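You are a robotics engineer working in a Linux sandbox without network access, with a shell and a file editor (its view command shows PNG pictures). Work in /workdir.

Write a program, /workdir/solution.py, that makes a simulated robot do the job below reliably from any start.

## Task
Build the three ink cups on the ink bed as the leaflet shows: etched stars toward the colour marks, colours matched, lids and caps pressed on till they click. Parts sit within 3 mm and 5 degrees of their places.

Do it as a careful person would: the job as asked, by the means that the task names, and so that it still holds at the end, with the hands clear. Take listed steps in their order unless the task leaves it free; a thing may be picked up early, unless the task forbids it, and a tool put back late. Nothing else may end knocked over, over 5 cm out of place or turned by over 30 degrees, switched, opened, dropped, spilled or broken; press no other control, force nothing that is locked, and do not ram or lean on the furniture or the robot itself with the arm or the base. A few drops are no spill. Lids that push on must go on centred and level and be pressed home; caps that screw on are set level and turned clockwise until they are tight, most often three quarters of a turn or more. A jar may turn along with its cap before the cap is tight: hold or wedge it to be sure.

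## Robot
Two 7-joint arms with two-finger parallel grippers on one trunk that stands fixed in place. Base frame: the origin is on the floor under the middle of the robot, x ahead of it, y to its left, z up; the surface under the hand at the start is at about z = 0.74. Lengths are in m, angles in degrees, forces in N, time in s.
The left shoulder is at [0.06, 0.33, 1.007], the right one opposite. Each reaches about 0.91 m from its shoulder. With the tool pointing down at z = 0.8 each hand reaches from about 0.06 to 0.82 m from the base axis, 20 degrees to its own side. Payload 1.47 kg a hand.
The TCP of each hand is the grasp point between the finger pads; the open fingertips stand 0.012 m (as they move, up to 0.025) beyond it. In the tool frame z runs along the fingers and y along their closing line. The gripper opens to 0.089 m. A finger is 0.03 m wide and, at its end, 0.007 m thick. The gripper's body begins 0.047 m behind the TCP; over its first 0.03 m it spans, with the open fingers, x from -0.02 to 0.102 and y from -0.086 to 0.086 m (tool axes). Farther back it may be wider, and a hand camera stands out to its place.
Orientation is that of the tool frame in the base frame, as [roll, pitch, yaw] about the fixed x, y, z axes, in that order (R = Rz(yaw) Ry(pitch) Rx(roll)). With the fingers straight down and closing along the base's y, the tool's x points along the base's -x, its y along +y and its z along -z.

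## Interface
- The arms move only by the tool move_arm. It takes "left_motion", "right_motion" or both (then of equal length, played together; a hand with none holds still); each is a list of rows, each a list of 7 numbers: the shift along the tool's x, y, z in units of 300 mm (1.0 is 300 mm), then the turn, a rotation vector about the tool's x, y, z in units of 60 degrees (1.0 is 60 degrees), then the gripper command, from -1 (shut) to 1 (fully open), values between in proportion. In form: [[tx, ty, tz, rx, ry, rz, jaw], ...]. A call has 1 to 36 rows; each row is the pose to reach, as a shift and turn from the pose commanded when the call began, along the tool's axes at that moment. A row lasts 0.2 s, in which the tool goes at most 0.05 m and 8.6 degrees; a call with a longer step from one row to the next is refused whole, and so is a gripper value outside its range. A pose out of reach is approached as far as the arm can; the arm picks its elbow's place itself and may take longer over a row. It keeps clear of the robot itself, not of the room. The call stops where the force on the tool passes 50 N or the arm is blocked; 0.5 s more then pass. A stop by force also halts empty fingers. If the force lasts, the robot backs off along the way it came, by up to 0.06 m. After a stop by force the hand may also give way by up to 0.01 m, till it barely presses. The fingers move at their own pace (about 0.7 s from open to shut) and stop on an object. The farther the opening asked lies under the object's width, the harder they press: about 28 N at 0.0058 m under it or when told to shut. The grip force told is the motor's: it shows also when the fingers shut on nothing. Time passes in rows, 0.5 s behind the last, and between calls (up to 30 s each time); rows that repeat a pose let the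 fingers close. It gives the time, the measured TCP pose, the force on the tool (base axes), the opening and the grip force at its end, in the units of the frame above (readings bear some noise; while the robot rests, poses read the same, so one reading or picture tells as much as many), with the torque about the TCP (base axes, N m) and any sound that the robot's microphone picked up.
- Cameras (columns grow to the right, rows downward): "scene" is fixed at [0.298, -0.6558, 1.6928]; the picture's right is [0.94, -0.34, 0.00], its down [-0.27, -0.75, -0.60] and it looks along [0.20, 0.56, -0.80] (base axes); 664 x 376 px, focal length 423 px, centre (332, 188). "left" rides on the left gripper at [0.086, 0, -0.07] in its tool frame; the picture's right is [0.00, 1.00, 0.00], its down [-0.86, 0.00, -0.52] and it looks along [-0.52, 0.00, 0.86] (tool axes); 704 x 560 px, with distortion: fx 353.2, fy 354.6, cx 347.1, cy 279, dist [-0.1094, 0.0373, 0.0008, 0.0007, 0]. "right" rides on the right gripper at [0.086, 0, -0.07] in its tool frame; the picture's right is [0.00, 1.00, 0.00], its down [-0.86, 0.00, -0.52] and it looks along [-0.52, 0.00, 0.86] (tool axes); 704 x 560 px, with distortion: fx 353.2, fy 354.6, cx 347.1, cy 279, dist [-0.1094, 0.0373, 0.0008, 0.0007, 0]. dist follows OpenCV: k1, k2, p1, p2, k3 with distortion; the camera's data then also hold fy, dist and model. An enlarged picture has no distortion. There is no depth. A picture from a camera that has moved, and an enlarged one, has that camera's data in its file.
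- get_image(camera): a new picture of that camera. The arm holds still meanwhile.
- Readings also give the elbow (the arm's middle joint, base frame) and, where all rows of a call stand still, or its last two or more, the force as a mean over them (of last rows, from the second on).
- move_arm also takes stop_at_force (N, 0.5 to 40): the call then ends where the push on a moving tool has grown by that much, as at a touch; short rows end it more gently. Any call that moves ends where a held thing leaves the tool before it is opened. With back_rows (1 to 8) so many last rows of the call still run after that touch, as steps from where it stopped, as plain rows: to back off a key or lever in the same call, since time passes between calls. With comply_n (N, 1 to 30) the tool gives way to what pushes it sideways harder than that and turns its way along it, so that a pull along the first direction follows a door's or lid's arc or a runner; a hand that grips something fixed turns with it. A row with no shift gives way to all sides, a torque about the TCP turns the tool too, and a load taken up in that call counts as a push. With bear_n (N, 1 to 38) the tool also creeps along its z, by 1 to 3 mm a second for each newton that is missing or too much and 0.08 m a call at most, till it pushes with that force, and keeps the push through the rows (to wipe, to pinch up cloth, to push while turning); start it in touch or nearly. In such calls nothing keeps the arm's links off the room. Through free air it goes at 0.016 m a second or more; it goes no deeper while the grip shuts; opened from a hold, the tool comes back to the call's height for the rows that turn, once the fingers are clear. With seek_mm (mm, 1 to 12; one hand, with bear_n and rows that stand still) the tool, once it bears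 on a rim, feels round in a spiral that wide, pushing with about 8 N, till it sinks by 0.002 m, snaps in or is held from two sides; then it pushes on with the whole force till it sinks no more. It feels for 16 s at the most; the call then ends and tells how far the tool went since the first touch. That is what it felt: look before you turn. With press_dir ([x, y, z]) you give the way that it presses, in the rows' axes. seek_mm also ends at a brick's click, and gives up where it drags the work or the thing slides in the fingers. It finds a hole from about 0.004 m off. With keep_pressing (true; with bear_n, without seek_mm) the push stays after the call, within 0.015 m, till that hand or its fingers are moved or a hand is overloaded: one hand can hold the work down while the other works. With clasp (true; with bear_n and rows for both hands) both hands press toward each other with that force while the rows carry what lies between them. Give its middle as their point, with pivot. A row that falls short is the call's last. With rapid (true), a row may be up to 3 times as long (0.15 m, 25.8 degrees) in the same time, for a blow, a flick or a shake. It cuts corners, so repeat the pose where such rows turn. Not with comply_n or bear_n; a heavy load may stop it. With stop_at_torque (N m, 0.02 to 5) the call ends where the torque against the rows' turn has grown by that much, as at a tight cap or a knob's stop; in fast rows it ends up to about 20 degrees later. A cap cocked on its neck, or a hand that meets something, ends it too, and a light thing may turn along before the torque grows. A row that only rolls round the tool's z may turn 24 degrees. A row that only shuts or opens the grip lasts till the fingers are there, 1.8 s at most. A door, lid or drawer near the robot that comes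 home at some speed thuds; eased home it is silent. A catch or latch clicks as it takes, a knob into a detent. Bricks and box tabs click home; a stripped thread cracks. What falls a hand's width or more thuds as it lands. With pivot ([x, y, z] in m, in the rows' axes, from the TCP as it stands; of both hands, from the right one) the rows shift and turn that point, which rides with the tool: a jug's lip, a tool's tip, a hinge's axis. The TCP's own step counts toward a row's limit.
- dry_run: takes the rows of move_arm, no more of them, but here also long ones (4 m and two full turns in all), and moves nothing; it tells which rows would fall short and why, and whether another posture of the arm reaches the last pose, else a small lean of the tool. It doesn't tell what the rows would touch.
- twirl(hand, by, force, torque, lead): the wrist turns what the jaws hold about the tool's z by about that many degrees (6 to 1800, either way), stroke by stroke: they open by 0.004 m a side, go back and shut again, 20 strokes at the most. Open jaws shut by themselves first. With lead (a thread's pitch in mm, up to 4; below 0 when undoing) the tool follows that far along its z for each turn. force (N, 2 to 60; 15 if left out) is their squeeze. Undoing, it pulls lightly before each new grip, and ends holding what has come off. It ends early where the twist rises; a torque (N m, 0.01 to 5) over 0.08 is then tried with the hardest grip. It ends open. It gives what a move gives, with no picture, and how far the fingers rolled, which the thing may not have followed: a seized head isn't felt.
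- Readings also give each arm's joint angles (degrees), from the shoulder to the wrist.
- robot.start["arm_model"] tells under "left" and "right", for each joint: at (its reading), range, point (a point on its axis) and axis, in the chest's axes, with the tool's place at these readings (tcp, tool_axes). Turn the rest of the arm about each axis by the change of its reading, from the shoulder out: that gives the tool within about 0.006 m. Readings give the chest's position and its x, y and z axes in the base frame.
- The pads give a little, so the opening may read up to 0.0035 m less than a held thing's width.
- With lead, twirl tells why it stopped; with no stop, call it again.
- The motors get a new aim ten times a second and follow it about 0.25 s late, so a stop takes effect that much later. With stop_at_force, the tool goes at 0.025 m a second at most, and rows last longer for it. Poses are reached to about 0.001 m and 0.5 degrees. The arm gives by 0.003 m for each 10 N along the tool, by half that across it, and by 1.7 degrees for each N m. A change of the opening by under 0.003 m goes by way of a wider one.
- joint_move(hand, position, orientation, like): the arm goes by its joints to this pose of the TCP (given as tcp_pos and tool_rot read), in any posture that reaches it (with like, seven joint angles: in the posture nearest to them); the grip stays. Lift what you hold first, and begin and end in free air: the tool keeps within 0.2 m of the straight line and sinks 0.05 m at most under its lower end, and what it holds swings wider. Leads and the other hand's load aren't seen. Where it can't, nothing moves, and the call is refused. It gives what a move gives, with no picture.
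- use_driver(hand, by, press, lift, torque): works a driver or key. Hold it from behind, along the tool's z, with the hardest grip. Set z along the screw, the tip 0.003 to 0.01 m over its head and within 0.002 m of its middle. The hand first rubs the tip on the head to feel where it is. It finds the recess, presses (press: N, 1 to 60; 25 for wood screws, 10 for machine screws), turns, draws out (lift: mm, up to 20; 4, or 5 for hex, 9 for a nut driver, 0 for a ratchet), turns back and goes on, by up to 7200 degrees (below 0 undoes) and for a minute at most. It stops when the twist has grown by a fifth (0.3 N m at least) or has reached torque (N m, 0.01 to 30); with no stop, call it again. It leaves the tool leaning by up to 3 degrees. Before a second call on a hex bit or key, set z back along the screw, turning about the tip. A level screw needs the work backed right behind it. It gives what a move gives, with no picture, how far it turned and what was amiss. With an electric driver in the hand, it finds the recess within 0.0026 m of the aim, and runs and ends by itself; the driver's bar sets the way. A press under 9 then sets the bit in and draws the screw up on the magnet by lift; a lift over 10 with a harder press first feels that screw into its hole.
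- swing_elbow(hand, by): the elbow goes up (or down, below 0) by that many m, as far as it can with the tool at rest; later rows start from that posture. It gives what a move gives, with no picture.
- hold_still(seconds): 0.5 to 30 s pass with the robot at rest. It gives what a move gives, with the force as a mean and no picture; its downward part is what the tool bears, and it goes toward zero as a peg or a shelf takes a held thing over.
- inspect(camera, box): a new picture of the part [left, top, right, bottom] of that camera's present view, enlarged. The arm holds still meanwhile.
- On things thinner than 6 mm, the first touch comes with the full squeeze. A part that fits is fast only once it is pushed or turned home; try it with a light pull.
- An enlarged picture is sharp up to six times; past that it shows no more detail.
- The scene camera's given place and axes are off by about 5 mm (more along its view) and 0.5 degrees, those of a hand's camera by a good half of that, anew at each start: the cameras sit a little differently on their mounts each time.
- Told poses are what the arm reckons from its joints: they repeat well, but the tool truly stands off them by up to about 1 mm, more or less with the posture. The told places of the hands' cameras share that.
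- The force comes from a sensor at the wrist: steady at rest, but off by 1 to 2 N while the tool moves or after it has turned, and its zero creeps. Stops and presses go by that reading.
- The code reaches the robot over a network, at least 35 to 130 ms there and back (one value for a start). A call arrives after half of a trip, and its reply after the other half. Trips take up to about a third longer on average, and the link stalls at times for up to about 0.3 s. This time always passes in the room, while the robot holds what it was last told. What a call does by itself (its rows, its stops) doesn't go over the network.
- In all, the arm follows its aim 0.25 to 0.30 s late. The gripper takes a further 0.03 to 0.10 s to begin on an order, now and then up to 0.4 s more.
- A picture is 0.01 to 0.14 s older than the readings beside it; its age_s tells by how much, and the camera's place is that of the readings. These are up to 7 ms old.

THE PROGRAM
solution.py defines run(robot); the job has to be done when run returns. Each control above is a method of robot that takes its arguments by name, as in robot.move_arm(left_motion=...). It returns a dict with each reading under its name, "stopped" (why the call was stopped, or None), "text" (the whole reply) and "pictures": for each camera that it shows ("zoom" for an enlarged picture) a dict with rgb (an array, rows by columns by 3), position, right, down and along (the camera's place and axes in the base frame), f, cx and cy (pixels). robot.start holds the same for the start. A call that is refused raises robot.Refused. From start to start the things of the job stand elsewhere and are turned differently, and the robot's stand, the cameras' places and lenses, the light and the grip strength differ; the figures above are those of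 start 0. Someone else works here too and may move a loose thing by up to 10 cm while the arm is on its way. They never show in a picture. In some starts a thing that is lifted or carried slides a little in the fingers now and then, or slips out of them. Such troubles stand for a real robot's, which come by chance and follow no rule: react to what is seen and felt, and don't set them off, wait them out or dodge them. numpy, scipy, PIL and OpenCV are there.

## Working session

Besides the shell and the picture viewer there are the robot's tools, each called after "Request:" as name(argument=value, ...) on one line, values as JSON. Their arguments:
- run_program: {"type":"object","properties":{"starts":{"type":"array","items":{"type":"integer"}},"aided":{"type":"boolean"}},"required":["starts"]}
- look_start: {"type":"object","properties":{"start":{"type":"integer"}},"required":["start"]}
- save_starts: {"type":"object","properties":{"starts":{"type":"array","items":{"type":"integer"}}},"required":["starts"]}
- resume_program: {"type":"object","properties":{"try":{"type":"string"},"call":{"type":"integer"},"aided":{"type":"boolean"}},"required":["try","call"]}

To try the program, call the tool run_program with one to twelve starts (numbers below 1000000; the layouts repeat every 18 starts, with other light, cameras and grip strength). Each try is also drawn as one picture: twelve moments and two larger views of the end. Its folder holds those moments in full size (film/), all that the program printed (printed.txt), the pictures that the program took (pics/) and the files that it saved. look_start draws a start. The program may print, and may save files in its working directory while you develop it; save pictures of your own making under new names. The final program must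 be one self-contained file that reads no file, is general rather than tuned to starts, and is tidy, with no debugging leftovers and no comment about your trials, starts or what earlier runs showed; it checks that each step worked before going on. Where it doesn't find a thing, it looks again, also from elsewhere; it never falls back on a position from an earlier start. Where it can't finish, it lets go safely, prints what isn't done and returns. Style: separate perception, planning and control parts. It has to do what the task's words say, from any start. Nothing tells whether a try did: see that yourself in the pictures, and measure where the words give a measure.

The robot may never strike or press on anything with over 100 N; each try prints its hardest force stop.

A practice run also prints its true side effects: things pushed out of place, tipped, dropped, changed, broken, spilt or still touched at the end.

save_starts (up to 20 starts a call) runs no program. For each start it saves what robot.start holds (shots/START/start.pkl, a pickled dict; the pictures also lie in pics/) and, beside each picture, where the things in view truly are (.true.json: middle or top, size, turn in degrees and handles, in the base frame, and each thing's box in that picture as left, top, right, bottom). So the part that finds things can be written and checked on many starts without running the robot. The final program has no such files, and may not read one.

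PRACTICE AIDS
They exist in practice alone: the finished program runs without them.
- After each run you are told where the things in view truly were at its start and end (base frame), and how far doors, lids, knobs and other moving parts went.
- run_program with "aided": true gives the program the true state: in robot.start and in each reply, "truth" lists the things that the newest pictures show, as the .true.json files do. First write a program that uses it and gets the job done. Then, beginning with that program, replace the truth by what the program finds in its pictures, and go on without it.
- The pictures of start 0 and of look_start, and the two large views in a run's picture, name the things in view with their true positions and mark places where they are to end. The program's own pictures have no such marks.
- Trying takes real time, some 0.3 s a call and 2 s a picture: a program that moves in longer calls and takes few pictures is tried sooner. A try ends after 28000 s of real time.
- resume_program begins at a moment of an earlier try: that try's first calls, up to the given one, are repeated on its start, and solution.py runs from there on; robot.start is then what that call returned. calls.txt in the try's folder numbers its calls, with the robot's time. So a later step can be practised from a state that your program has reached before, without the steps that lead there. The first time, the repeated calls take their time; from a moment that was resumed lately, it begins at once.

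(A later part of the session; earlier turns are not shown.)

```bash
cd /workdir; cat src/a_models.py
```

```text
"""Builds the three ink cups on the ink bed, in the order of the leaflet.

The file has four parts: models of the things and of the hand, perception,
planning and control. Lengths are in mm and angles in degrees throughout.
A thing's pose is a 4 x 4 matrix. A hand's pose is a "stance":
[x, y, z, azimuth, lean, roll], where the azimuth is the side on which the
hand's camera stands and a positive lean tips the fingers toward that side.
"""
from dataclasses import dataclass, replace
from functools import lru_cache
from itertools import product

import cv2
import numpy as np
from scipy.spatial.transform import Rotation

# ============================================================================
# Geometry
# ============================================================================

UP = np.array([0.0, 0.0, 1.0])


def pose_of(place=(0, 0, 0), axes=np.eye(3)):
    pose = np.eye(4)
    pose[:3, :3], pose[:3, 3] = axes, place
    return pose


def turned(vector):
    """The rotation matrix of a rotation vector."""
    return Rotation.from_rotvec(vector, degrees=True).as_matrix()


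def upright(x, y, z, yaw=0.0):
    return pose_of((x, y, z), turned(yaw * UP))


def inverse(pose):
    return pose_of(-pose[:3, 3] @ pose[:3, :3], pose[:3, :3].T)


def carried(pose, points):
    return np.asarray(points, float) @ pose[:3, :3].T + pose[:3, 3]


def nudge(twist, frame):
    """The motion by a shift and a turn that are given in a frame's axes."""
    return frame @ pose_of(twist[:3], turned(twist[3:])) @ inverse(frame)


def twist_of(pose):
    return np.r_[pose[:3, 3], Rotation.from_matrix(pose[:3, :3]).as_rotvec(degrees=True)]


def bearing(vector):
    return float(np.degrees(np.arctan2(vector[1], vector[0])))


def yaw_of(pose):
    return bearing(pose[:3, 0])


def slant_of(pose):
    return float(np.degrees(np.arccos(np.clip(pose[2, 2], -1, 1))))


def wrapped(angle):
    return (angle + 180) % 360 - 180


def gap(a, b):
    """The level distance between two poses."""
    return float(np.linalg.norm(a[:2, 3] - b[:2, 3]))


def attitude(azimuth, lean=0.0, roll=0.0):
    turn = Rotation.from_euler('ZXY', [azimuth, roll, -lean], degrees=True)
    return turn.as_matrix() * [1, -1, -1]


def tool_pose(stance):
    return pose_of(stance[:3], attitude(*stance[3:]))


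def stance_of(pose, near_azimuth):
    turn = Rotation.from_matrix(pose[:3, :3] * [1, -1, -1])
    azimuth, roll, pitch = turn.as_euler('ZXY', degrees=True)
    return np.r_[pose[:3, 3], near_azimuth + wrapped(azimuth - near_azimuth), -pitch, roll]


def shifted(stance, shift):
    return stance + np.r_[shift, 0, 0, 0]


# ============================================================================
# Models of the things and of the hand
# ============================================================================

def outside_by(excess):
    """Signed distance from how far points exceed each of a solid's bounds."""
    return np.linalg.norm(np.maximum(excess, 0), axis=-1) + np.minimum(excess.max(-1), 0)


class Block:
    def __init__(self, x, y, z):
        self.low, self.high = np.array([x, y, z], float).T

    def distance(self, points):
        return outside_by(np.maximum(self.low - points, points - self.high))

    def corners(self):
        return np.array(list(product(*zip(self.low, self.high))))


class Tube:
    def __init__(self, inner, outer, z, at=(0, 0)):
        self.inner, self.outer, self.z, self.at = inner or -outer, outer, z, at

    def distance(self, points):
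        r = np.hypot(points[..., 0] - self.at[0], points[..., 1] - self.at[1])
        z = points[..., 2]
        return outside_by(np.stack([np.maximum(self.inner - r, r - self.outer),
                                    np.maximum(self.z[0] - z, z - self.z[1])], -1))

    def corners(self):
        return np.vstack([circle(self.outer, z, self.at, 16)[:, :3] for z in self.z])


class Tent:
    """A card that stands folded like a roof, with its front foot along y."""

    def __init__(self, width, length, rise):
        self.half, self.sin, self.cos = width / 2, np.sin(np.radians(rise)), np.cos(np.radians(rise))
        self.ridge, self.height = length * self.cos, length * self.sin

    def distance(self, points):
        x, y, z = np.moveaxis(points, -1, 0)
        slope = z * self.cos + (np.abs(x - self.ridge) - self.ridge) * self.sin
        return np.maximum.reduce([slope, np.abs(y) - self.half, z - self.height])

    def corners(self):
        section = (0, 0), (self.ridge, self.height), (2 * self.ridge, 0)
        return np.array([(x, y, z) for x, z in section for y in (-self.half, self.half)])


def circle(radius, z, at=(0, 0), count=None):
    """Samples of a level circle, as rows of a point and its tangent."""
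    angle = np.linspace(0, 2 * np.pi, count or max(12, int(radius * 1.8)), endpoint=False)
    cos, sin, zero = np.cos(angle), np.sin(angle), 0 * angle
    return np.c_[at[0] + radius * cos, at[1] + radius * sin, zero + z, -sin, cos, zero]


def line(start, end, spacing=4.0):
    start, end = np.array(start, float), np.array(end, float)
    length = np.linalg.norm(end - start)
    count = max(1, int(length / spacing))
    share = (np.arange(count)[:, None] + 0.5) / count
    return np.c_[start + (end - start) * share, np.tile((end - start) / length, (count, 1))]


def polygon(corners, z, spacing=4.0):
    return np.vstack([line((*a, z), (*b, z), spacing)
                      for a, b in zip(corners, np.roll(corners, -1, 0))])


def rectangle(x, y, z, spacing=4.0):
    return polygon([(x[0], y[0]), (x[1], y[0]), (x[1], y[1]), (x[0], y[1])], z, spacing)


@dataclass(eq=False)
class Shape:
    """What a kind of thing looks like; its origin is under its middle."""
    name: str
    solids: list
    outline: np.ndarray        # level edges that stand out from above
    details: np.ndarray        # its other edges
    skin: np.ndarray           # points that show its colour
    walls: tuple = ()          # round walls as (radius, from z, to z)
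    is_round: bool = True

    def __post_init__(self):
        self.edges = np.vstack([self.outline, self.details])
        self.corners = np.vstack([solid.corners() for solid in self.solids])
        self.height = self.corners[:, 2].max()
        self.radius = np.linalg.norm(self.corners[:, :2], axis=1).max()
        self.level = float(np.median(self.outline[:, 2]))

    def distance(self, points):
        return np.minimum.reduce([solid.distance(points) for solid in self.solids])

    def edges_from(self, eye):
        """The edges, with the round walls' flanks as seen from a point."""
        flanks = []
        for (radius, low, high), side in product(self.walls, (-1, 1)):
            if np.hypot(*eye[:2]) > radius + 8:
                angle = np.arctan2(eye[1], eye[0]) + side * np.arccos(radius / np.hypot(*eye[:2]))
                foot = radius * np.cos(angle), radius * np.sin(angle)
                flanks.append(line((*foot, low), (*foot, high), 3.0))
        return np.vstack([self.edges] + flanks)


def turned_shape(name, solids, outline, details, skin, walls):
    def circles(rims):
        return np.vstack([circle(*rim) for rim in rims])
    return Shape(name, solids, circles(outline), circles(details), circles(skin)[:, :3], walls)


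TABLE_HEIGHT = 740.0
PITCH = 88.0
STATIONS = (PITCH, 0.0, -PITCH)
BED_HEIGHT = 16.0
CUP_X = 20.0
PINS = ((36.0, 142.0), (36.0, -142.0))
RIB_X, RIB_WIDTH = 33.6, 4.8
STAR_X = -33.0


def mark_points(station):
    return np.array([(x, station + y, 0) for x in (-69, -66, -63) for y in range(-18, 19, 6)], float)


def bed_shape():
    outline = [rectangle((-77.4, 65.4), (-157.3, 157.3), -0.6, 9.0)]
    solids = [Block((-77.4, 65.4), (-157.3, 157.3), (-BED_HEIGHT, -0.3)),
              Block((-18, 6), (-180, 180), (-BED_HEIGHT, -8))]
    for pin in PINS:
        solids += [Tube(0, 9, (0, 11), pin), Tube(0, 3, (0, 25), pin)]
    fences = []
    for y in STATIONS:
        outline.append(rectangle((-73.1, -59.0), (y - 24, y + 24), 0.0))
        for end in (-1, 1):
            solids.append(Block(sorted((end * 31, end * 53.3)), (y - 31.3, y + 31.3), (-1, 3.5)))
            fences += [line((end * x, y - 27, 4.1), (end * x, y + 27, 4.1), 6.0) for x in (50.8, 53.3)]
            fences += [line((end * 32, y + side, 4.1), (end * 49, y + side, 4.1))
                       for side in (-31.3, -28.7, 28.7, 31.3)]
    skin = np.vstack([mark_points(y) for y in STATIONS])
    return Shape('bed', solids, np.vstack(outline), np.vstack(fences), skin, is_round=False)


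def plate_shape():
    angle = np.radians(np.arange(10) * 36)
    reach = np.where(np.arange(10) % 2, 5.45, 13.7)
    star = polygon(np.c_[STAR_X + reach * np.cos(angle), reach * np.sin(angle)], 10.3, 2.5)
    size = (-50, 50), (-28, 28)
    skin = np.array([(x, y, 10) for x in range(-12, 45, 8) for y in range(-20, 21, 10)], float)
    return Shape('plate', [Block(*size, (0, 10))], rectangle((-49.5, 49.5), (-27.65, 27.65), 9.8),
                 np.vstack([star, rectangle(*size, 0.4, 8.0)]), skin, is_round=False)


def frame_shape():
    rib = RIB_X - RIB_WIDTH / 2, RIB_X + RIB_WIDTH / 2
    outline = [circle(25.75, 2.2, (-2.7, y)) for y in STATIONS] + [rectangle((-35.8, 35.9), (-154, 154), 2.2, 8.0)]
    details = [circle(3.6, 2, (13.3, y)) for _, y in PINS] + [rectangle(rib, (-154, 154), 20, 8.0)]
    solids = [Block((-36, 36), (-154, 154), (0, 2)), Block(rib, (-154, 154), (0, 20))]
    skin = np.array([(x, y, 2) for x in range(-24, 25, 8) for y in (-125, -44, 44, 125)], float)
    return Shape('frame', solids, np.vstack(outline), np.vstack(details), skin, is_round=False)


def leaflet_shape():
    tent = Tent(421, 300, 60)

    def on_card(y, along):
        return along * tent.cos, y, 1.5 + along * tent.sin
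    foot = line(on_card(-tent.half, 0), on_card(tent.half, 0), 6.0)
    sides = [line(on_card(y, 0), on_card(y, 200)) for y in (-tent.half, tent.half)]
    skin = np.array([on_card(y, 2.5) for y in range(-200, 201, 10)])
    return Shape('leaflet', [tent], foot, np.vstack(sides), skin, is_round=False)


BED, PLATE, FRAME, LEAFLET = bed_shape(), plate_shape(), frame_shape(), leaflet_shape()
RING = turned_shape(
    'ring', [Tube(20.8, 24.9, (0, 12)), Tube(21.6, 24.0, (0, 13))],
    outline=[(24.9, 12.2), (20.8, 12.2)], details=[(24.9, 0.5), (20.8, 0.5)],
    skin=[(22.8, 13)], walls=[(24.9, 1, 12)])
BARREL = turned_shape(
    'barrel', [Tube(16.85, 20.4, (0, 7)), Tube(16.85, 24.9, (6.5, 37)),
               Tube(21.2, 24.9, (7, 42)), Tube(21.6, 23.9, (7, 43))],
    outline=[(24.9, 42), (21.4, 43)], details=[(16.85, 37), (16.85, 0), (24.9, 7)],
    skin=[(22.8, 43), (19, 37)], walls=[(24.9, 8, 41)])
CORE = turned_shape(
    'core', [Tube(0, 13, (0, 15)), Tube(0, 7, (0, 36)), Tube(0, 20.45, (35, 38)), Tube(0, 6, (36, 54))],
    outline=[(20.6, 38)], details=[(20.5, 35.1), (5.8, 53.3), (13, 14.5), (13, 0.5)],
    skin=[(11, 38), (16, 38)], walls=[(13, 1, 14), (6, 39, 53), (7, 16, 34)])
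LID = turned_shape(
    'lid', [Tube(0, 28.4, (0, 20.6)), Tube(0, 25.9, (0, 23.1)), Tube(3.9, 6, (20, 30))],
    outline=[(28.5, 20.8)], details=[(28.4, 0.3), (26.1, 23.4), (3.8, 30.1), (5.8, 29.9)],
    skin=[(13, 23.1), (21, 23.1)], walls=[(28.4, 1, 20)])
CAP = turned_shape(
    'cap', [Tube(0, 9, (0, 13.5)), Tube(0, 7.7, (0, 15))],
    outline=[(8.9, 13.9, (0, 0), 28)], details=[(8.9, 0.1, (0, 0), 28)],
    skin=[(3, 15), (6, 15)], walls=[(9, 1, 13)])

STOCK = {PLATE: 3, FRAME: 1, RING: 3, BARREL: 3, CORE: 3, LID: 3, CAP: 3, LEAFLET: 1}
COLOURED = (BARREL, LID)
CLICKING = (LID, CAP)
GRIP_WIDTHS = {PLATE: 56, FRAME: RIB_WIDTH, RING: 50, BARREL: 50, CORE: 12, LID: 57, CAP: 18}


@dataclass(eq=False)
class Thing:
    shape: Shape
    pose: np.ndarray
    colour: str = None
    score: float = 1.0
    built: bool = False
    lost: bool = False
    clicked: bool = False

    @property
    def middle(self):
        return carried(self.pose, self.shape.height / 2 * UP)

    def distance(self, points):
        return self.shape.distance(carried(inverse(self.pose), points))

    def plan_distance(self, points):
        """How far points lie outside this thing as seen from above."""
        local = carried(inverse(self.pose), points * [1, 1, 0] + self.pose[2, 3] * UP)
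        if self.shape.is_round:
            return np.linalg.norm(local[..., :2], axis=-1) - self.shape.radius
        return self.shape.distance(local * [1, 1, 0] + (self.shape.corners[:, 2].min() + 1) * UP)

    def covers(self, other):
        return self.plan_distance(other.pose[:3, 3]) < 0

    def __str__(self):
        return f'{self.colour} {self.shape.name}' if self.shape in COLOURED else self.shape.name


class Table:
    """The table top: its height and its convex outline, given anticlockwise."""

    def __init__(self, z, outline):
        along = np.roll(outline, -1, 0) - outline
        self.z, self.outline = z, outline
        self.inward = along[:, ::-1] * [-1, 1] / np.linalg.norm(along, axis=1, keepdims=True)
        self.levels = (self.inward * outline).sum(1)

    def margin(self, points):
        """How far points lie inside the outline."""
        return (points[..., :2] @ self.inward.T - self.levels).min(-1)


FULL_OPENING = 88.8
FINGER_HALF_WIDTH = 15.0
CAMERA_PLACE = np.array([86.0, 0.0, -70.0])
CAMERA_ALONG = np.array([-0.517, 0.0, 0.856])


def fingertip(opening):
    """How far the fingertips stand beyond the TCP; they swing on 55 mm links."""
    return np.sqrt(55 ** 2 - ((opening - 18) / 2) ** 2) - 30


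def finger_pieces(opening):
    """Corners of the convex pieces of both fingers, in the tool's frame."""
    pad, tip = opening / 2, fingertip(opening)
    elbow_y, elbow_z = np.interp(opening, (0, 22, 58, 89), (53, 63, 77, 87)), -38 - opening ** 2 / 290
    sections = [
        (FINGER_HALF_WIDTH, [(pad, tip), (pad + 7, tip), (pad + 7, tip - 8), (pad, tip - 8)]),
        (FINGER_HALF_WIDTH, [(pad, tip - 7.5), (pad + 14, tip - 7.5), (pad + 14, tip - 42), (pad, tip - 42)]),
        (12, [(pad, tip - 36), (pad + 24, tip - 36), (pad + 26, tip - 56), (pad, tip - 56)]),
        (9, [(pad + 20, tip - 42), (elbow_y, elbow_z), (elbow_y, elbow_z - 12), (12, -62), (pad, tip - 50)])]
    return [np.array([(x, side * y, z) for x in (-half, half) for y, z in section])
            for half, section in sections for side in (-1, 1)]


def fingertip_shape():
    """The edges of the open fingers that stand out against the table in the hand's own camera."""
    rounding = 0.4
    pad, tip, half = FULL_OPENING / 2 + rounding, fingertip(FULL_OPENING) - rounding, FINGER_HALF_WIDTH - rounding
    strokes = [((-12, pad, tip), (10, pad, tip)), ((-half, pad, tip - 3), (-half, pad, tip - 30)),
               ((half, pad + 1.2, tip), (half, pad + 5, tip))]
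    edges = np.vstack([line(*np.multiply(stroke, (1, side, 1)), 0.8) for stroke in strokes for side in (-1, 1)])
    return Shape('fingertips', [PALM], edges, edges[:0], edges[:0, :3], is_round=False)


PALM = Block((-23, 23), (-52, 52), (-62, -45))
FINGERTIPS = fingertip_shape()
HAND_BODY = [Block((-23, 23), (-52, 52), (-95, -45)), Block((-38, 38), (-52, 52), (-250, -95)),
             Block((-58, -33), (-20, 20), (-120, -75)), Block((74, 112), (-16, 16), (-100, -60)),
             Block((30, 80), (-8, 8), (-140, -100))]

PARKED_HAND = turned_shape('hand', [Tube(0, 130, (-50, 300))], [(130, 0)], [(130, 0)], [(0, 0)], [])
```

```bash
cd /workdir; cat src/b_perception.py
```

```text
# ============================================================================
# Perception
# ============================================================================

CLEAR = 0.38    # the share of its edges that must show for a thing to count as seen


@lru_cache(maxsize=4)
def undistortion(lens, size, margin):
    f, fy, cx, cy, *dist = lens
    real = np.array([[f, 0, cx], [0, fy, cy], [0, 0, 1]])
    ideal = np.array([[f, 0, cx + margin], [0, f, cy + margin], [0, 0, 1]])
    return cv2.initUndistortRectifyMap(real, np.array(dist), None, ideal,
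                                       (size[1] + 2 * margin, size[0] + 2 * margin), cv2.CV_32FC1)


def camera_pose(picture):
    axes = np.array([picture['right'], picture['down'], picture['along']], float).T
    return pose_of(1000 * np.array(picture['position']), Rotation.from_matrix(axes).as_matrix())


def edge_field(image):
    """Edge directions as doubled angles, with lengths near 1 at clear edges."""
    dx, dy = cv2.Sobel(image, -1, 1, 0, scale=1 / 8), cv2.Sobel(image, -1, 0, 1, scale=1 / 8)
    total = np.ones((1, 3), np.float32)
    xx, yy, xy = (cv2.transform(term, total) for term in (dx * dx, dy * dy, dx * dy))
    weight = xx + yy + (2.0 + 0.008 * cv2.transform(image, total)) ** 2
    return np.dstack([(xx - yy) / weight, 2 * xy / weight])


def doubled(normals):
    return np.c_[normals[:, 0] ** 2 - normals[:, 1] ** 2, 2 * normals[:, 0] * normals[:, 1]]


def sampled(image, pixels, interpolation=cv2.INTER_LINEAR):
    pixels = pixels.astype(np.float32)
    return cv2.remap(image, pixels[..., 0], pixels[..., 1], interpolation)


class Eye:
    """What is known about one hand's camera."""

    def __init__(self, mount):
        self.told_mount = mount         # its pose in the tool's frame, as the robot tells it
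        self.mount = mount              # and as it was found to be
        self.offset = np.zeros(3)       # how far the hand stands off its told places, in the base frame
        self.shift = np.zeros(3)        # and further in its own frame
        self.tint = np.zeros(2)         # the chroma that the table has in it
        self.brightness = 100.0         # and the table's brightness

    def adjust(self, pictures):
        """Finds its place on the hand and its colour cast from pictures of the table, taken with open fingers."""
        steady = Sight(dict(pictures[0], rgb=np.median([picture['rgb'] for picture in pictures], 0)), self)
        fingers = Thing(FINGERTIPS, steady.tool)
        traces = [Trace(steady, fingers)]
        right, down, along = steady.camera[:3, :3].T
        slide(fingers, traces, np.vstack([grid(7, 0.55, right, down) + along * depth for depth in range(-14, 15)]))
        refine(fingers, traces, steady.tool, (3, 3, 3, 0.001, 0.001, 0.001), (0.6, 0.4, 0.3))
        if fingers.score > 0.5:
            self.mount = inverse(fingers.pose) @ steady.camera
        table = np.median(steady.image[steady.clear > 0], 0)
        self.tint, self.brightness = chroma_of(table), table.mean()


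class Sight:
    """One picture of a hand's camera, freed of distortion and, at a given opening, of the fingers."""

    def __init__(self, picture, eye, opening=None):
        self.eye, self.told_tool = eye, camera_pose(picture) @ inverse(eye.told_mount)
        self.correction = np.eye(4)     # for the arm's error in this very posture
        self.f, self.centre = float(picture['f']), np.array([picture['cx'], picture['cy']]) - 0.5
        image = np.asarray(picture['rgb'], np.float32)
        self.clear = np.ones(image.shape[:2], np.uint8)
        if picture.get('dist') is not None:
            margin = 24
            maps = undistortion((self.f, picture['fy'], *self.centre, *picture['dist']), image.shape[:2], margin)
            image = cv2.remap(image, *maps, cv2.INTER_CUBIC)
            self.clear = cv2.remap(self.clear, *maps, cv2.INTER_NEAREST)
            self.centre = self.centre + margin
        self.image = cv2.GaussianBlur(np.maximum(image, 0), (0, 0), 0.7)
        for piece in [] if opening is None else finger_pieces(opening) + [PALM.corners()]:
            cv2.fillConvexPoly(self.clear, self.hull(carried(self.tool, piece)), 0)
        self.clear = cv2.erode(self.clear, np.ones((9, 9), np.uint8), borderValue=0)
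        self.field = edge_field(self.image) * self.clear[..., None]

    @property
    def tool(self):
        return self.correction @ pose_of(self.eye.offset) @ self.told_tool @ pose_of(self.eye.shift)

    @property
    def camera(self):
        return self.tool @ self.eye.mount

    def project(self, points):
        """The points' pixels, and how many mm a pixel spans at each."""
        local = carried(inverse(self.camera), points)
        depth = np.maximum(local[..., 2:], 1.0)
        return self.centre + self.f * local[..., :2] / depth, depth[..., 0] / self.f

    def hull(self, points):
        return cv2.convexHull(np.clip(self.project(points)[0], -2e4, 2e4).astype(np.int32))

    def shows(self, points, others=()):
        """Which points lie in the picture, hidden neither by the hand nor by these things."""
        seen = sampled(self.clear, self.project(points)[0][None], cv2.INTER_NEAREST)[0] > 0
        rays = self.camera[:3, 3] - points
        rays /= np.linalg.norm(rays, axis=1, keepdims=True)
        for other in others:
            size = np.hypot(other.shape.radius, other.shape.height / 2)
            near = np.flatnonzero(seen & (np.linalg.norm(np.cross(other.middle - points, rays), axis=1) < size))
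            gone = np.full(len(near), 0.8)
            for stride in np.linspace(0.8, 1.8, 30):
                if not len(near):
                    break
                distance = other.distance(points[near] + rays[near] * gone[:, None])
                seen[near] = distance > -0.15
                going = seen[near] & (gone < 400)
                near, gone = near[going], (gone + distance + stride)[going]
        return seen

    def chroma(self, points):
        """Median chroma, against the table's, and brightness at the points."""
        rgb = np.median(sampled(self.image, self.project(points)[0][None])[0], 0)
        return chroma_of(rgb) - self.eye.tint, rgb.mean()

    def from_above(self, z, corner, size, cell):
        """The picture laid on a level plane: columns run along x, rows along y."""
        plane = np.array([[cell, 0, corner[0]], [0, cell, corner[1]], [0, 0, z], [0, 0, 1]])
        lens = np.array([[self.f, 0, self.centre[0]], [0, self.f, self.centre[1]], [0, 0, 1]])
        warp = lens @ inverse(self.camera)[:3] @ plane
        image = cv2.warpPerspective(self.image, warp, size, flags=cv2.INTER_LINEAR | cv2.WARP_INVERSE_MAP)
        clear = cv2.warpPerspective(self.clear, warp, size, flags=cv2.INTER_NEAREST | cv2.WARP_INVERSE_MAP)
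        ahead = warp[2, 0] * np.arange(size[0]) + warp[2, 1] * np.arange(size[1])[:, None] + warp[2, 2] > 20
        return image, clear * ahead


def chroma_of(rgb):
    logs = np.log(np.asarray(rgb) + 8.0)
    return logs[..., ::2] - logs[..., 1:2]


HUES = {'red': (1.0, -0.03), 'yellow': (0.3, -0.95), 'blue': (-0.48, 0.88)}


def colour_name(chroma):
    name = max(HUES, key=lambda hue: chroma @ HUES[hue])
    return name if chroma @ HUES[name] > (0.2 if name == 'blue' else 0.45) else None


class Trace:
    """The edges of a thing that one picture should show."""

    def __init__(self, sight, thing, others=()):
        self.sight = sight
        edges = thing.shape.edges_from(carried(inverse(thing.pose), sight.camera[:3, 3]))
        hiding = [other for other in others if other is not thing] + [thing]
        self.edges = edges[sight.shows(carried(thing.pose, edges[:, :3]), hiding)]

    def lay(self, pose):
        """The edges' points, pixels, normals in the picture and mm per pixel."""
        points = carried(pose, self.edges[:, :3])
        pixels, scale = self.sight.project(points)
        along = self.sight.project(points + 0.1 * self.edges[:, 3:] @ pose[:3, :3].T)[0] - pixels
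        along /= np.linalg.norm(along, axis=1, keepdims=True) + 1e-9
        return points, pixels, along[:, ::-1] * [-1, 1], scale

    def overlap(self, pose, shifts):
        """For each shift of the thing, how well the picture's edges lie on its own."""
        points, _, normals, _ = self.lay(pose)
        camera = self.sight.camera
        points, shifts = carried(inverse(camera), points).astype(np.float32), shifts @ camera[:3, :3]
        x, y, depth = (points[:, k] + shifts[:, k, None].astype(np.float32) for k in range(3))
        scale, (column, row) = self.sight.f / np.maximum(depth, 1), self.sight.centre.tolist()
        found = cv2.remap(self.sight.field, column + x * scale, row + y * scale, cv2.INTER_LINEAR)
        return found.reshape(len(shifts), -1) @ doubled(normals).ravel().astype(np.float32)

    def match(self, pose, reach):
        """For each edge point the nearest clear edge: its offset in mm, and its strength."""
        points, pixels, normals, scale = self.lay(pose)
        spread = np.maximum(reach / scale, 0.9)[:, None]
        offsets = np.arange(-np.ceil(2 * spread.max()) - 1, np.ceil(2 * spread.max()) + 1.1, 0.5)
        across = pixels[:, None] + normals[:, None] * offsets[:, None]
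        along = (normals[:, ::-1] * [1, -1])[:, None]
        profile = sum(sampled(self.sight.image, across + k * along, cv2.INTER_CUBIC) for k in (-1.5, 0, 1.5)) / 3
        slope = np.linalg.norm(profile[:, 2:] - profile[:, :-2], axis=2)
        before, peak, after = slope[:, :-2], slope[:, 1:-1], slope[:, 2:]
        offsets = offsets[2:-2] + 0.25 * (before - after) / np.minimum(before - 2 * peak + after, -1e-6)
        aligned = np.einsum('nsk,nk->ns', sampled(self.sight.field, across[:, 2:-2]), doubled(normals))
        strength = np.maximum(aligned, 0) * ((peak >= before) & (peak > after))
        best = np.arange(len(points)), (strength * np.sqrt(peak) * np.exp(-0.5 * (offsets / spread) ** 2)).argmax(1)
        offset = np.where(strength[best] > 0, offsets[best], 0)
        return points, normals, offset * scale, strength[best] / (1 + (offset / spread[:, 0]) ** 4)

    def evidence(self, pose, frame, reach):
        """Normal equations for the twist, in a frame, that lays the edges on the picture's."""
        points, normals, offset, weight = self.match(pose, reach)
        camera = self.sight.camera
        local = carried(inverse(camera), points)
        pull = np.c_[normals, -(normals * local[:, :2]).sum(1) / local[:, 2]] @ camera[:3, :3].T @ frame[:3, :3]
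        rows = np.c_[pull, np.radians(np.cross(carried(inverse(frame), points), pull))]
        return rows.T @ (rows * weight[:, None]), rows.T @ (offset * weight), weight.sum()


def traces_of(thing, sights, others=(), share=0.2):
    """The thing's traces in those pictures that should show such a share of its edges."""
    traces = [Trace(sight, thing, others) for sight in sights]
    return [trace for trace in traces if len(trace.edges) >= share * len(thing.shape.edges)]


def slide(thing, traces, shifts, turns=(np.eye(4),), reluctance=2.0):
    """Moves a thing by that one of the turns and shifts which suits the pictures best; small ones win ties."""
    scores = np.array([sum(trace.overlap(turn @ thing.pose, shifts) for trace in traces) for turn in turns])
    lengths = np.linalg.norm(shifts, axis=1)
    angles = np.linalg.norm([twist_of(turn)[3:] for turn in turns], axis=1, keepdims=True)
    scores -= reluctance * (lengths / lengths.max() + angles / max(angles.max(), 1))
    turn, shift = np.unravel_index(scores.argmax(), scores.shape)
    thing.pose = pose_of(shifts[shift]) @ turns[turn] @ thing.pose


def refine(thing, traces, frame, freedom, reaches=(1.5, 1.0, 0.6, 0.4, 0.4)):
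    """Fits a thing's pose to the pictures; freedom is its spread of shift and turn in the frame."""
    start, twist, stiffness = thing.pose, np.zeros(6), np.diag(1 / np.square(freedom))
    for reach in reaches:
        weights, pull, support = map(sum, zip(*(trace.evidence(thing.pose, frame, reach) for trace in traces)))
        twist = twist + np.linalg.solve(weights + stiffness, pull - stiffness @ twist)
        thing.pose = nudge(twist, frame) @ start
    thing.score = support / sum(len(trace.edges) for trace in traces)


def grid(span, step, first=(1, 0, 0), second=(0, 1, 0)):
    steps = np.arange(-int(span / step), int(span / step) + 1) * step
    return np.array([a * np.asarray(first) + b * np.asarray(second) for a in steps for b in steps])


def locate(thing, sights, others=(), span=5.0, swing=4.0, share=0.2, rise=0.01):
    """Fits an upright thing near its present pose; tells whether it was in view at all."""
    traces = traces_of(thing, sights, others, share)
    if not traces:
        return False
    frame = pose_of(thing.pose[:3, 3])
    yaws = [0] if thing.shape.is_round else np.linspace(-swing, swing, 2 * int(swing * thing.shape.radius / 120) + 3)
    slide(thing, traces, grid(span, max(1.0, span / 10)), [nudge(np.r_[0, 0, 0, 0, 0, yaw], frame) for yaw in yaws])
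    refine(thing, traces, frame, (10, 10, rise, 0.001, 0.001, 0.001 if thing.shape.is_round else 10))
    return True


def settle(thing, sights, others=(), tilts=()):
    """Fits a thing's height and tilt too, trying these tilts first; tells whether it was in view at all."""
    traces = traces_of(thing, sights, others)
    frame = thing.pose @ pose_of(thing.shape.level * UP)
    if traces and tilts:
        axes = circle(1, 0, count=12)[:, :3]
        turns = [nudge(np.r_[0, 0, 0, tilt * axis], frame) for tilt in tilts for axis in axes] + [np.eye(4)]
        slide(thing, traces, np.vstack([grid(2.6, 1.3) + z * UP for z in np.arange(-4.5, 5, 1.5)]), turns)
        return settle(thing, sights, others)
    if traces:
        refine(thing, traces, frame, (5, 5, 3, 5, 5, 0.001 if thing.shape.is_round else 5))
    return bool(traces)


def find_fallen(thing, sights, levels, others):
    """The thing as it lies, perhaps askew, near its present pose on or between levels; None if it is not there."""
    shape, options = thing.shape, []
    yaws = [0] if shape.is_round else np.linspace(-18, 18, 2 * int(shape.radius / 8) + 1)
    for z in levels:
        option = Thing(shape, upright(*thing.pose[:2, 3], z, yaw_of(thing.pose)))
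        turns = [nudge(yaw * np.r_[0, 0, 0, UP], option.pose) for yaw in yaws]
        traces = traces_of(option, sights)
        if traces:
            slide(option, traces, grid(60 if shape.is_round else 36, 1.2), turns)
        if traces and settle(option, sights, others, (3, 7, 12, 18)) and settle(option, sights, others, (2, 4)):
            if all(gap(option.pose, other.pose) > shape.radius / 2 for other in others if other.shape is shape):
                options.append(option)
    return max((option for option in options if option.score > CLEAR + 0.1), key=lambda o: o.score, default=None)


def skin_tone(thing, sights, points=None):
    """A thing's chroma and its brightness against the picture's, or None where it is not in view."""
    points = carried(thing.pose, thing.shape.skin if points is None else points)
    tones = []
    for sight in sights:
        seen = sight.shows(points)
        if seen.mean() > 0.4:
            chroma, brightness = sight.chroma(points[seen])
            tones.append(np.r_[chroma, brightness / sight.eye.brightness])
    return np.median(tones, 0) if tones else None


def looks_right(thing, sights):
    """Whether a thing's colour suits its kind; notes that colour."""
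    tone = skin_tone(thing, sights)
    if tone is None or thing.shape is BED:
        return tone is not None
    thing.colour = colour_name(tone[:2])
    darkest, brightest = {CAP: (0, 1.0), RING: (1.15, 9), LEAFLET: (1.15, 9)}.get(thing.shape, (0, 9))
    return (thing.colour is not None) == (thing.shape in COLOURED) and darkest < tone[2] < brightest


def mark_colours(bed, sights):
    tones = [skin_tone(bed, sights, mark_points(station)) for station in STATIONS]
    return [None if tone is None else colour_name(tone[:2]) for tone in tones]


class Mosaic:
    """Pictures laid together on level planes; columns run along x, rows along y."""
    VIEW = 420

    def __init__(self, sights, cell):
        places = np.array([sight.camera[:2, 3] for sight in sights])
        self.sights, self.cell, self.corner = sights, cell, places.min(0) - self.VIEW
        self.size = ((np.ptp(places, axis=0) + 2 * self.VIEW) / cell // 6 * 6).astype(int)

    def mean(self, z, feature, depth):
        """The mean over the pictures of what feature(image, eye) gives on the plane at z."""
        total = np.zeros((*self.size[::-1], depth), np.float32)
        count = np.zeros((*self.size[::-1], 1), np.float32)
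        for sight in self.sights:
            low, high = (np.clip((sight.camera[:2, 3] + way - self.corner) / self.cell, 0, self.size).astype(int)
                         for way in (-self.VIEW, self.VIEW))
            image, clear = sight.from_above(z, self.corner + low * self.cell, tuple(high - low), self.cell)
            window = np.s_[low[1]:high[1], low[0]:high[0]]
            total[window] += feature(image, sight.eye) * clear[..., None]
            count[window] += clear[..., None]
        return total / np.maximum(count, 1)


def table_coloured(image, eye):
    brightness = image.mean(2, keepdims=True) / eye.brightness
    tinge = np.linalg.norm(chroma_of(image) - eye.tint, axis=2, keepdims=True)
    return (tinge < 0.16) & (brightness > 0.5) & (brightness < 1.7)


def find_table(sights, z):
    mosaic = Mosaic(sights, 4.0)
    bare = (mosaic.mean(z, table_coloured, 1)[..., 0] > 0.5).astype(np.uint8)
    bare = cv2.morphologyEx(bare, cv2.MORPH_OPEN, np.ones((9, 9), np.uint8))
    largest = max(cv2.findContours(bare, cv2.RETR_EXTERNAL, cv2.CHAIN_APPROX_SIMPLE)[0], key=cv2.contourArea)
    outline = cv2.convexHull(cv2.approxPolyDP(cv2.convexHull(largest), 1.5, True))[:, 0]
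    return Table(z, mosaic.corner + outline * mosaic.cell)


def guesses(shape, sights, z, count, table=None):
    """Poses at which the shape's outline, standing at the height z, may show."""
    mosaic, shrink = Mosaic(sights, 1.25), 1 if shape.is_round else 2 if shape is PLATE else 3
    edges = cv2.resize(mosaic.mean(z + shape.level, lambda image, eye: edge_field(image), 2), None,
                       fx=1 / shrink, fy=1 / shrink, interpolation=cv2.INTER_AREA)
    cell = mosaic.cell * shrink
    layers, half = cv2.split(edges), int(shape.radius / cell) + 2
    yaws = [0] if shape.is_round else np.arange(-90, 90, 7.5 if shape is PLATE else 2.5)
    best, best_yaw = np.full(edges.shape[:2], -1, np.float32), np.zeros(edges.shape[:2])
    for yaw in yaws:
        points, tangents = (part @ turned(yaw * UP).T for part in np.split(shape.outline, 2, 1))
        column, row = np.rint(points[:, :2] / cell + half).astype(int).T
        kernel = np.zeros((2 * half + 1, 2 * half + 1, 2), np.float32)
        np.add.at(kernel, (row, column), -doubled(tangents) / len(points))
        score = sum(cv2.filter2D(layer, -1, kernel[..., k], borderType=cv2.BORDER_CONSTANT)
                    for k, layer in enumerate(layers))
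        best_yaw[score > best] = yaw
        best = np.maximum(best, score)
    poses = []
    while len(poses) < count and best.max() > 0.15:
        row, column = np.unravel_index(best.argmax(), best.shape)
        place = mosaic.corner + np.array([column, row]) * cell + (cell - mosaic.cell) / 2
        if table is None or table.margin(place) > 15:
            poses.append(upright(*place, z, best_yaw[row, column]))
        cv2.circle(best, (int(column), int(row)), int(min(shape.radius, 30) / cell), 0, -1)
    return poses


def candidates(shape, sights, z, count, table=None, others=()):
    """Upright things of one shape that the pictures show, the clearest first."""
    found = []
    for pose in guesses(shape, sights, z, count, table):
        ways = [pose] if shape.is_round or shape is LEAFLET else [pose, pose @ upright(0, 0, 0, 180)]
        span = 3.0 if shape.is_round else 20.0 if shape is LEAFLET else 8.0
        things = [Thing(shape, way) for way in ways]
        things = [thing for thing in things if locate(thing, sights, others, span)]
        if things:
            thing = max(things, key=lambda option: option.score)
            if looks_right(thing, sights):
                found.append(thing)
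    return sorted(found, key=lambda thing: -thing.score)


def take_stock(wanted, sights, table, known):
    """Finds up to so many things of each wanted shape on the table, beside the known ones."""
    options = []
    for shape, count in wanted.items():
        alike = sum(thing.shape is shape for thing in known)
        options += candidates(shape, sights, table.z, count + alike + 4, table, known)
    found = []
    for option in sorted(options, key=lambda thing: -thing.score):
        apart = not any(thing.covers(option) or option.covers(thing) for thing in known + found)
        missing = sum(thing.shape is option.shape for thing in found) < wanted[option.shape]
        if option.score > CLEAR and apart and missing:
            found.append(option)
    return found


def fit_held(thing, sight, span, swing):
    """Fits a thing between the pads, where it can have slid and swung but not moved across."""
    frame = sight.tool @ pose_of((0, 0, 15))
    forward, _, along = frame[:3, :3].T
    turns = [nudge(np.r_[0, 0, 0, 0, angle, 0], frame)
             for angle in np.linspace(-swing, swing, 2 * int(swing * thing.shape.radius / 90) + 5)]
    shifts = grid(span, min(span / 10, 1.0), forward, along)
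    traces = traces_of(thing, [sight])
    if traces:
        slide(thing, traces, shifts[np.abs(shifts @ along) < 16], turns, reluctance=12.0)
        traces = traces_of(thing, [sight])
    if traces:
        freedom = 1.0, 0.4, 0.5, 0.3, 1.5, 0.001 if thing.shape.is_round else 0.5
        refine(thing, traces, frame, freedom, (1, 0.6, 0.4, 0.3, 0.3))
    return bool(traces) and thing.score > CLEAR


def twist_change(source, target):
    """The matrix that takes a twist from one frame's axes into another's."""
    relative = inverse(target) @ source
    turn, lever = relative[:3, :3], np.cross(np.eye(3), relative[:3, 3])
    return np.block([[turn, np.radians(lever @ turn)], [np.zeros((3, 3)), turn]])


def calibrate(bed, sights, reaches=(3, 2, 1.5, 1, 0.7, 0.5, 0.4, 0.4)):
    """Fits the bed's pose and the errors of cameras and arms to pictures of the bed from many sides."""
    eyes = list({sight.eye: None for sight in sights})
    freedom = np.r_[50, 50, 10, 0.01, 0.01, 10, np.tile([1, 1, 1, 0.4, 0.4, 0.4, 0.7, 0.7, 0.7], len(eyes))]
    posture_error = np.diag(np.square([0.25, 0.25, 0.25, 0.05, 0.05, 0.05]))
    start, mounts, state = bed.pose, [eye.mount for eye in eyes], np.zeros(len(freedom))
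    for reach in reaches:
        weights, pull = np.diag(1 / freedom ** 2), -state / freedom ** 2
        for trace in traces_of(bed, sights):
            seen = Thing(BED, bed.pose)
            if reach > 1:
                slide(seen, [trace], grid(2 * reach, reach / 4))
            frame = pose_of(bed.pose[:3, 3])
            weight, push, _ = trace.evidence(seen.pose, frame, min(reach, 2.0))
            push = push + weight[:, :3] @ (seen.pose - bed.pose)[:3, 3]
            rows, first = np.eye(6, len(freedom)), 6 + 9 * eyes.index(trace.sight.eye)
            rows[:, first:first + 6] = -twist_change(trace.sight.tool, frame)
            rows[:3, first + 6:first + 9] = -np.eye(3)
            damping = np.linalg.inv(np.eye(6) + weight @ posture_error)
            weights, pull = weights + rows.T @ damping @ weight @ rows, pull + rows.T @ damping @ push
        state = state + np.linalg.solve(weights, pull)
        bed.pose = nudge(state[:6], pose_of(start[:3, 3])) @ start
        for eye, mount, errors in zip(eyes, mounts, state[6:].reshape(-1, 9)):
            eye.shift, eye.mount, eye.offset = errors[:3], pose_of(axes=turned(errors[3:6])) @ mount, errors[6:]


def find_bed(sights):
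    """The bed, tried at table heights ever farther from the usual one."""
    for z in TABLE_HEIGHT + BED_HEIGHT + np.array([0, 8, -8, 16, -16, 24, -24, 32, -32]):
        for bed in candidates(BED, sights, z, 3)[:1]:
            if bed.score > CLEAR:
                return replace(bed, built=True)
    return None


class World:
    """What is known of the table and of the things on it."""

    def __init__(self, bed, sights):
        self.bed, self.table = bed, find_table(sights, bed.pose[2, 3] - BED_HEIGHT)
        self.marks = mark_colours(bed, sights)
        self.things = [bed]
        self.seated = {(BED, None): bed}        # by shape and station
        self.restock(sights)

    def seat_of(self, step):
        return self.seated[step.base_key].pose @ upright(*step.place)

    def add_to_work(self, part, step):
        part.pose = upright(*part.pose[:2, 3], self.seat_of(step)[2, 3], yaw_of(part.pose))
        part.built, self.seated[step.shape, step.station] = True, part

    def loose(self, shape, colour=None):
        return [thing for thing in self.things if thing.shape is shape and not thing.built and thing.colour == colour]

    def wanting(self):
        """How many things of each shape are not where they were last seen, or were never seen."""
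        counts = {shape: count - sum(thing.shape is shape and not thing.lost for thing in self.things)
                  for shape, count in STOCK.items()}
        return {shape: count for shape, count in counts.items() if count > 0}

    def restock(self, sights):
        """Searches pictures for the things that are wanting."""
        present = [thing for thing in self.things if not thing.lost]
        for found in take_stock(self.wanting(), sights, self.table, present):
            lost = [thing for thing in self.loose(found.shape, found.colour) if thing.lost]
            if lost:
                thing = min(lost, key=lambda option: gap(option.pose, found.pose))
                thing.pose, thing.lost = found.pose, False
            else:
                self.things.append(found)

    def others(self, thing):
        return [other for other in self.things if other is not thing and not other.lost]

    def sighting(self, thing, sights, span=4.0, swing=3.0, load=(), share=0.2):
        """A thing as the pictures show it near its place, with a low score if they do not; None out of view."""
        seen, rise = replace(thing), 0.3 if thing.built else 1.0
        return seen if locate(seen, sights, self.others(thing) + list(load), span, swing, share, rise) else None

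    def anchor(self, sight, load=()):
        """Corrects a picture's pose by the bed, which is bolted down, if that shows well in it."""
        seen = replace(self.bed)
        traces = traces_of(seen, [sight], self.others(self.bed) + list(load), 0.12)
        if traces:
            slide(seen, traces, np.vstack([grid(3, 0.75) + z * UP for z in (-1.5, 0, 1.5)]), reluctance=8.0)
            refine(seen, traces, sight.tool, (2, 2, 2, 0.3, 0.3, 0.3))
            if seen.score > 0.55:
                sight.correction = self.bed.pose @ inverse(seen.pose) @ sight.correction

    def review(self, sights):
        """Notes which loose parts in view are gone from their places, and searches for them."""
        gone = False
        for thing in self.things:
            if not thing.built and thing.shape is not LEAFLET and not thing.lost:
                seen = self.sighting(thing, sights, share=0.5)
                thing.lost = seen is not None and seen.score < CLEAR
                gone |= thing.lost
        if gone:
            self.restock(sights)

    def is_off_table(self, thing):
        return thing.pose[2, 3] > self.table.z + 3 or slant_of(thing.pose) > 3

    def search_levels(self, thing, sights):
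        """Searches for a lost thing at all heights at which it may have come to rest."""
        top = max([self.table.z + 8] + [other.pose[2, 3] + other.shape.height + 4 for other in self.others(thing)
                                       if other.plan_distance(thing.middle) < thing.shape.radius + 30
                                       and other.shape is not LEAFLET])
        found = find_fallen(thing, sights, np.arange(self.table.z, top, 3.5), self.others(thing))
        if found is not None:
            thing.pose, thing.lost = found.pose, False
```

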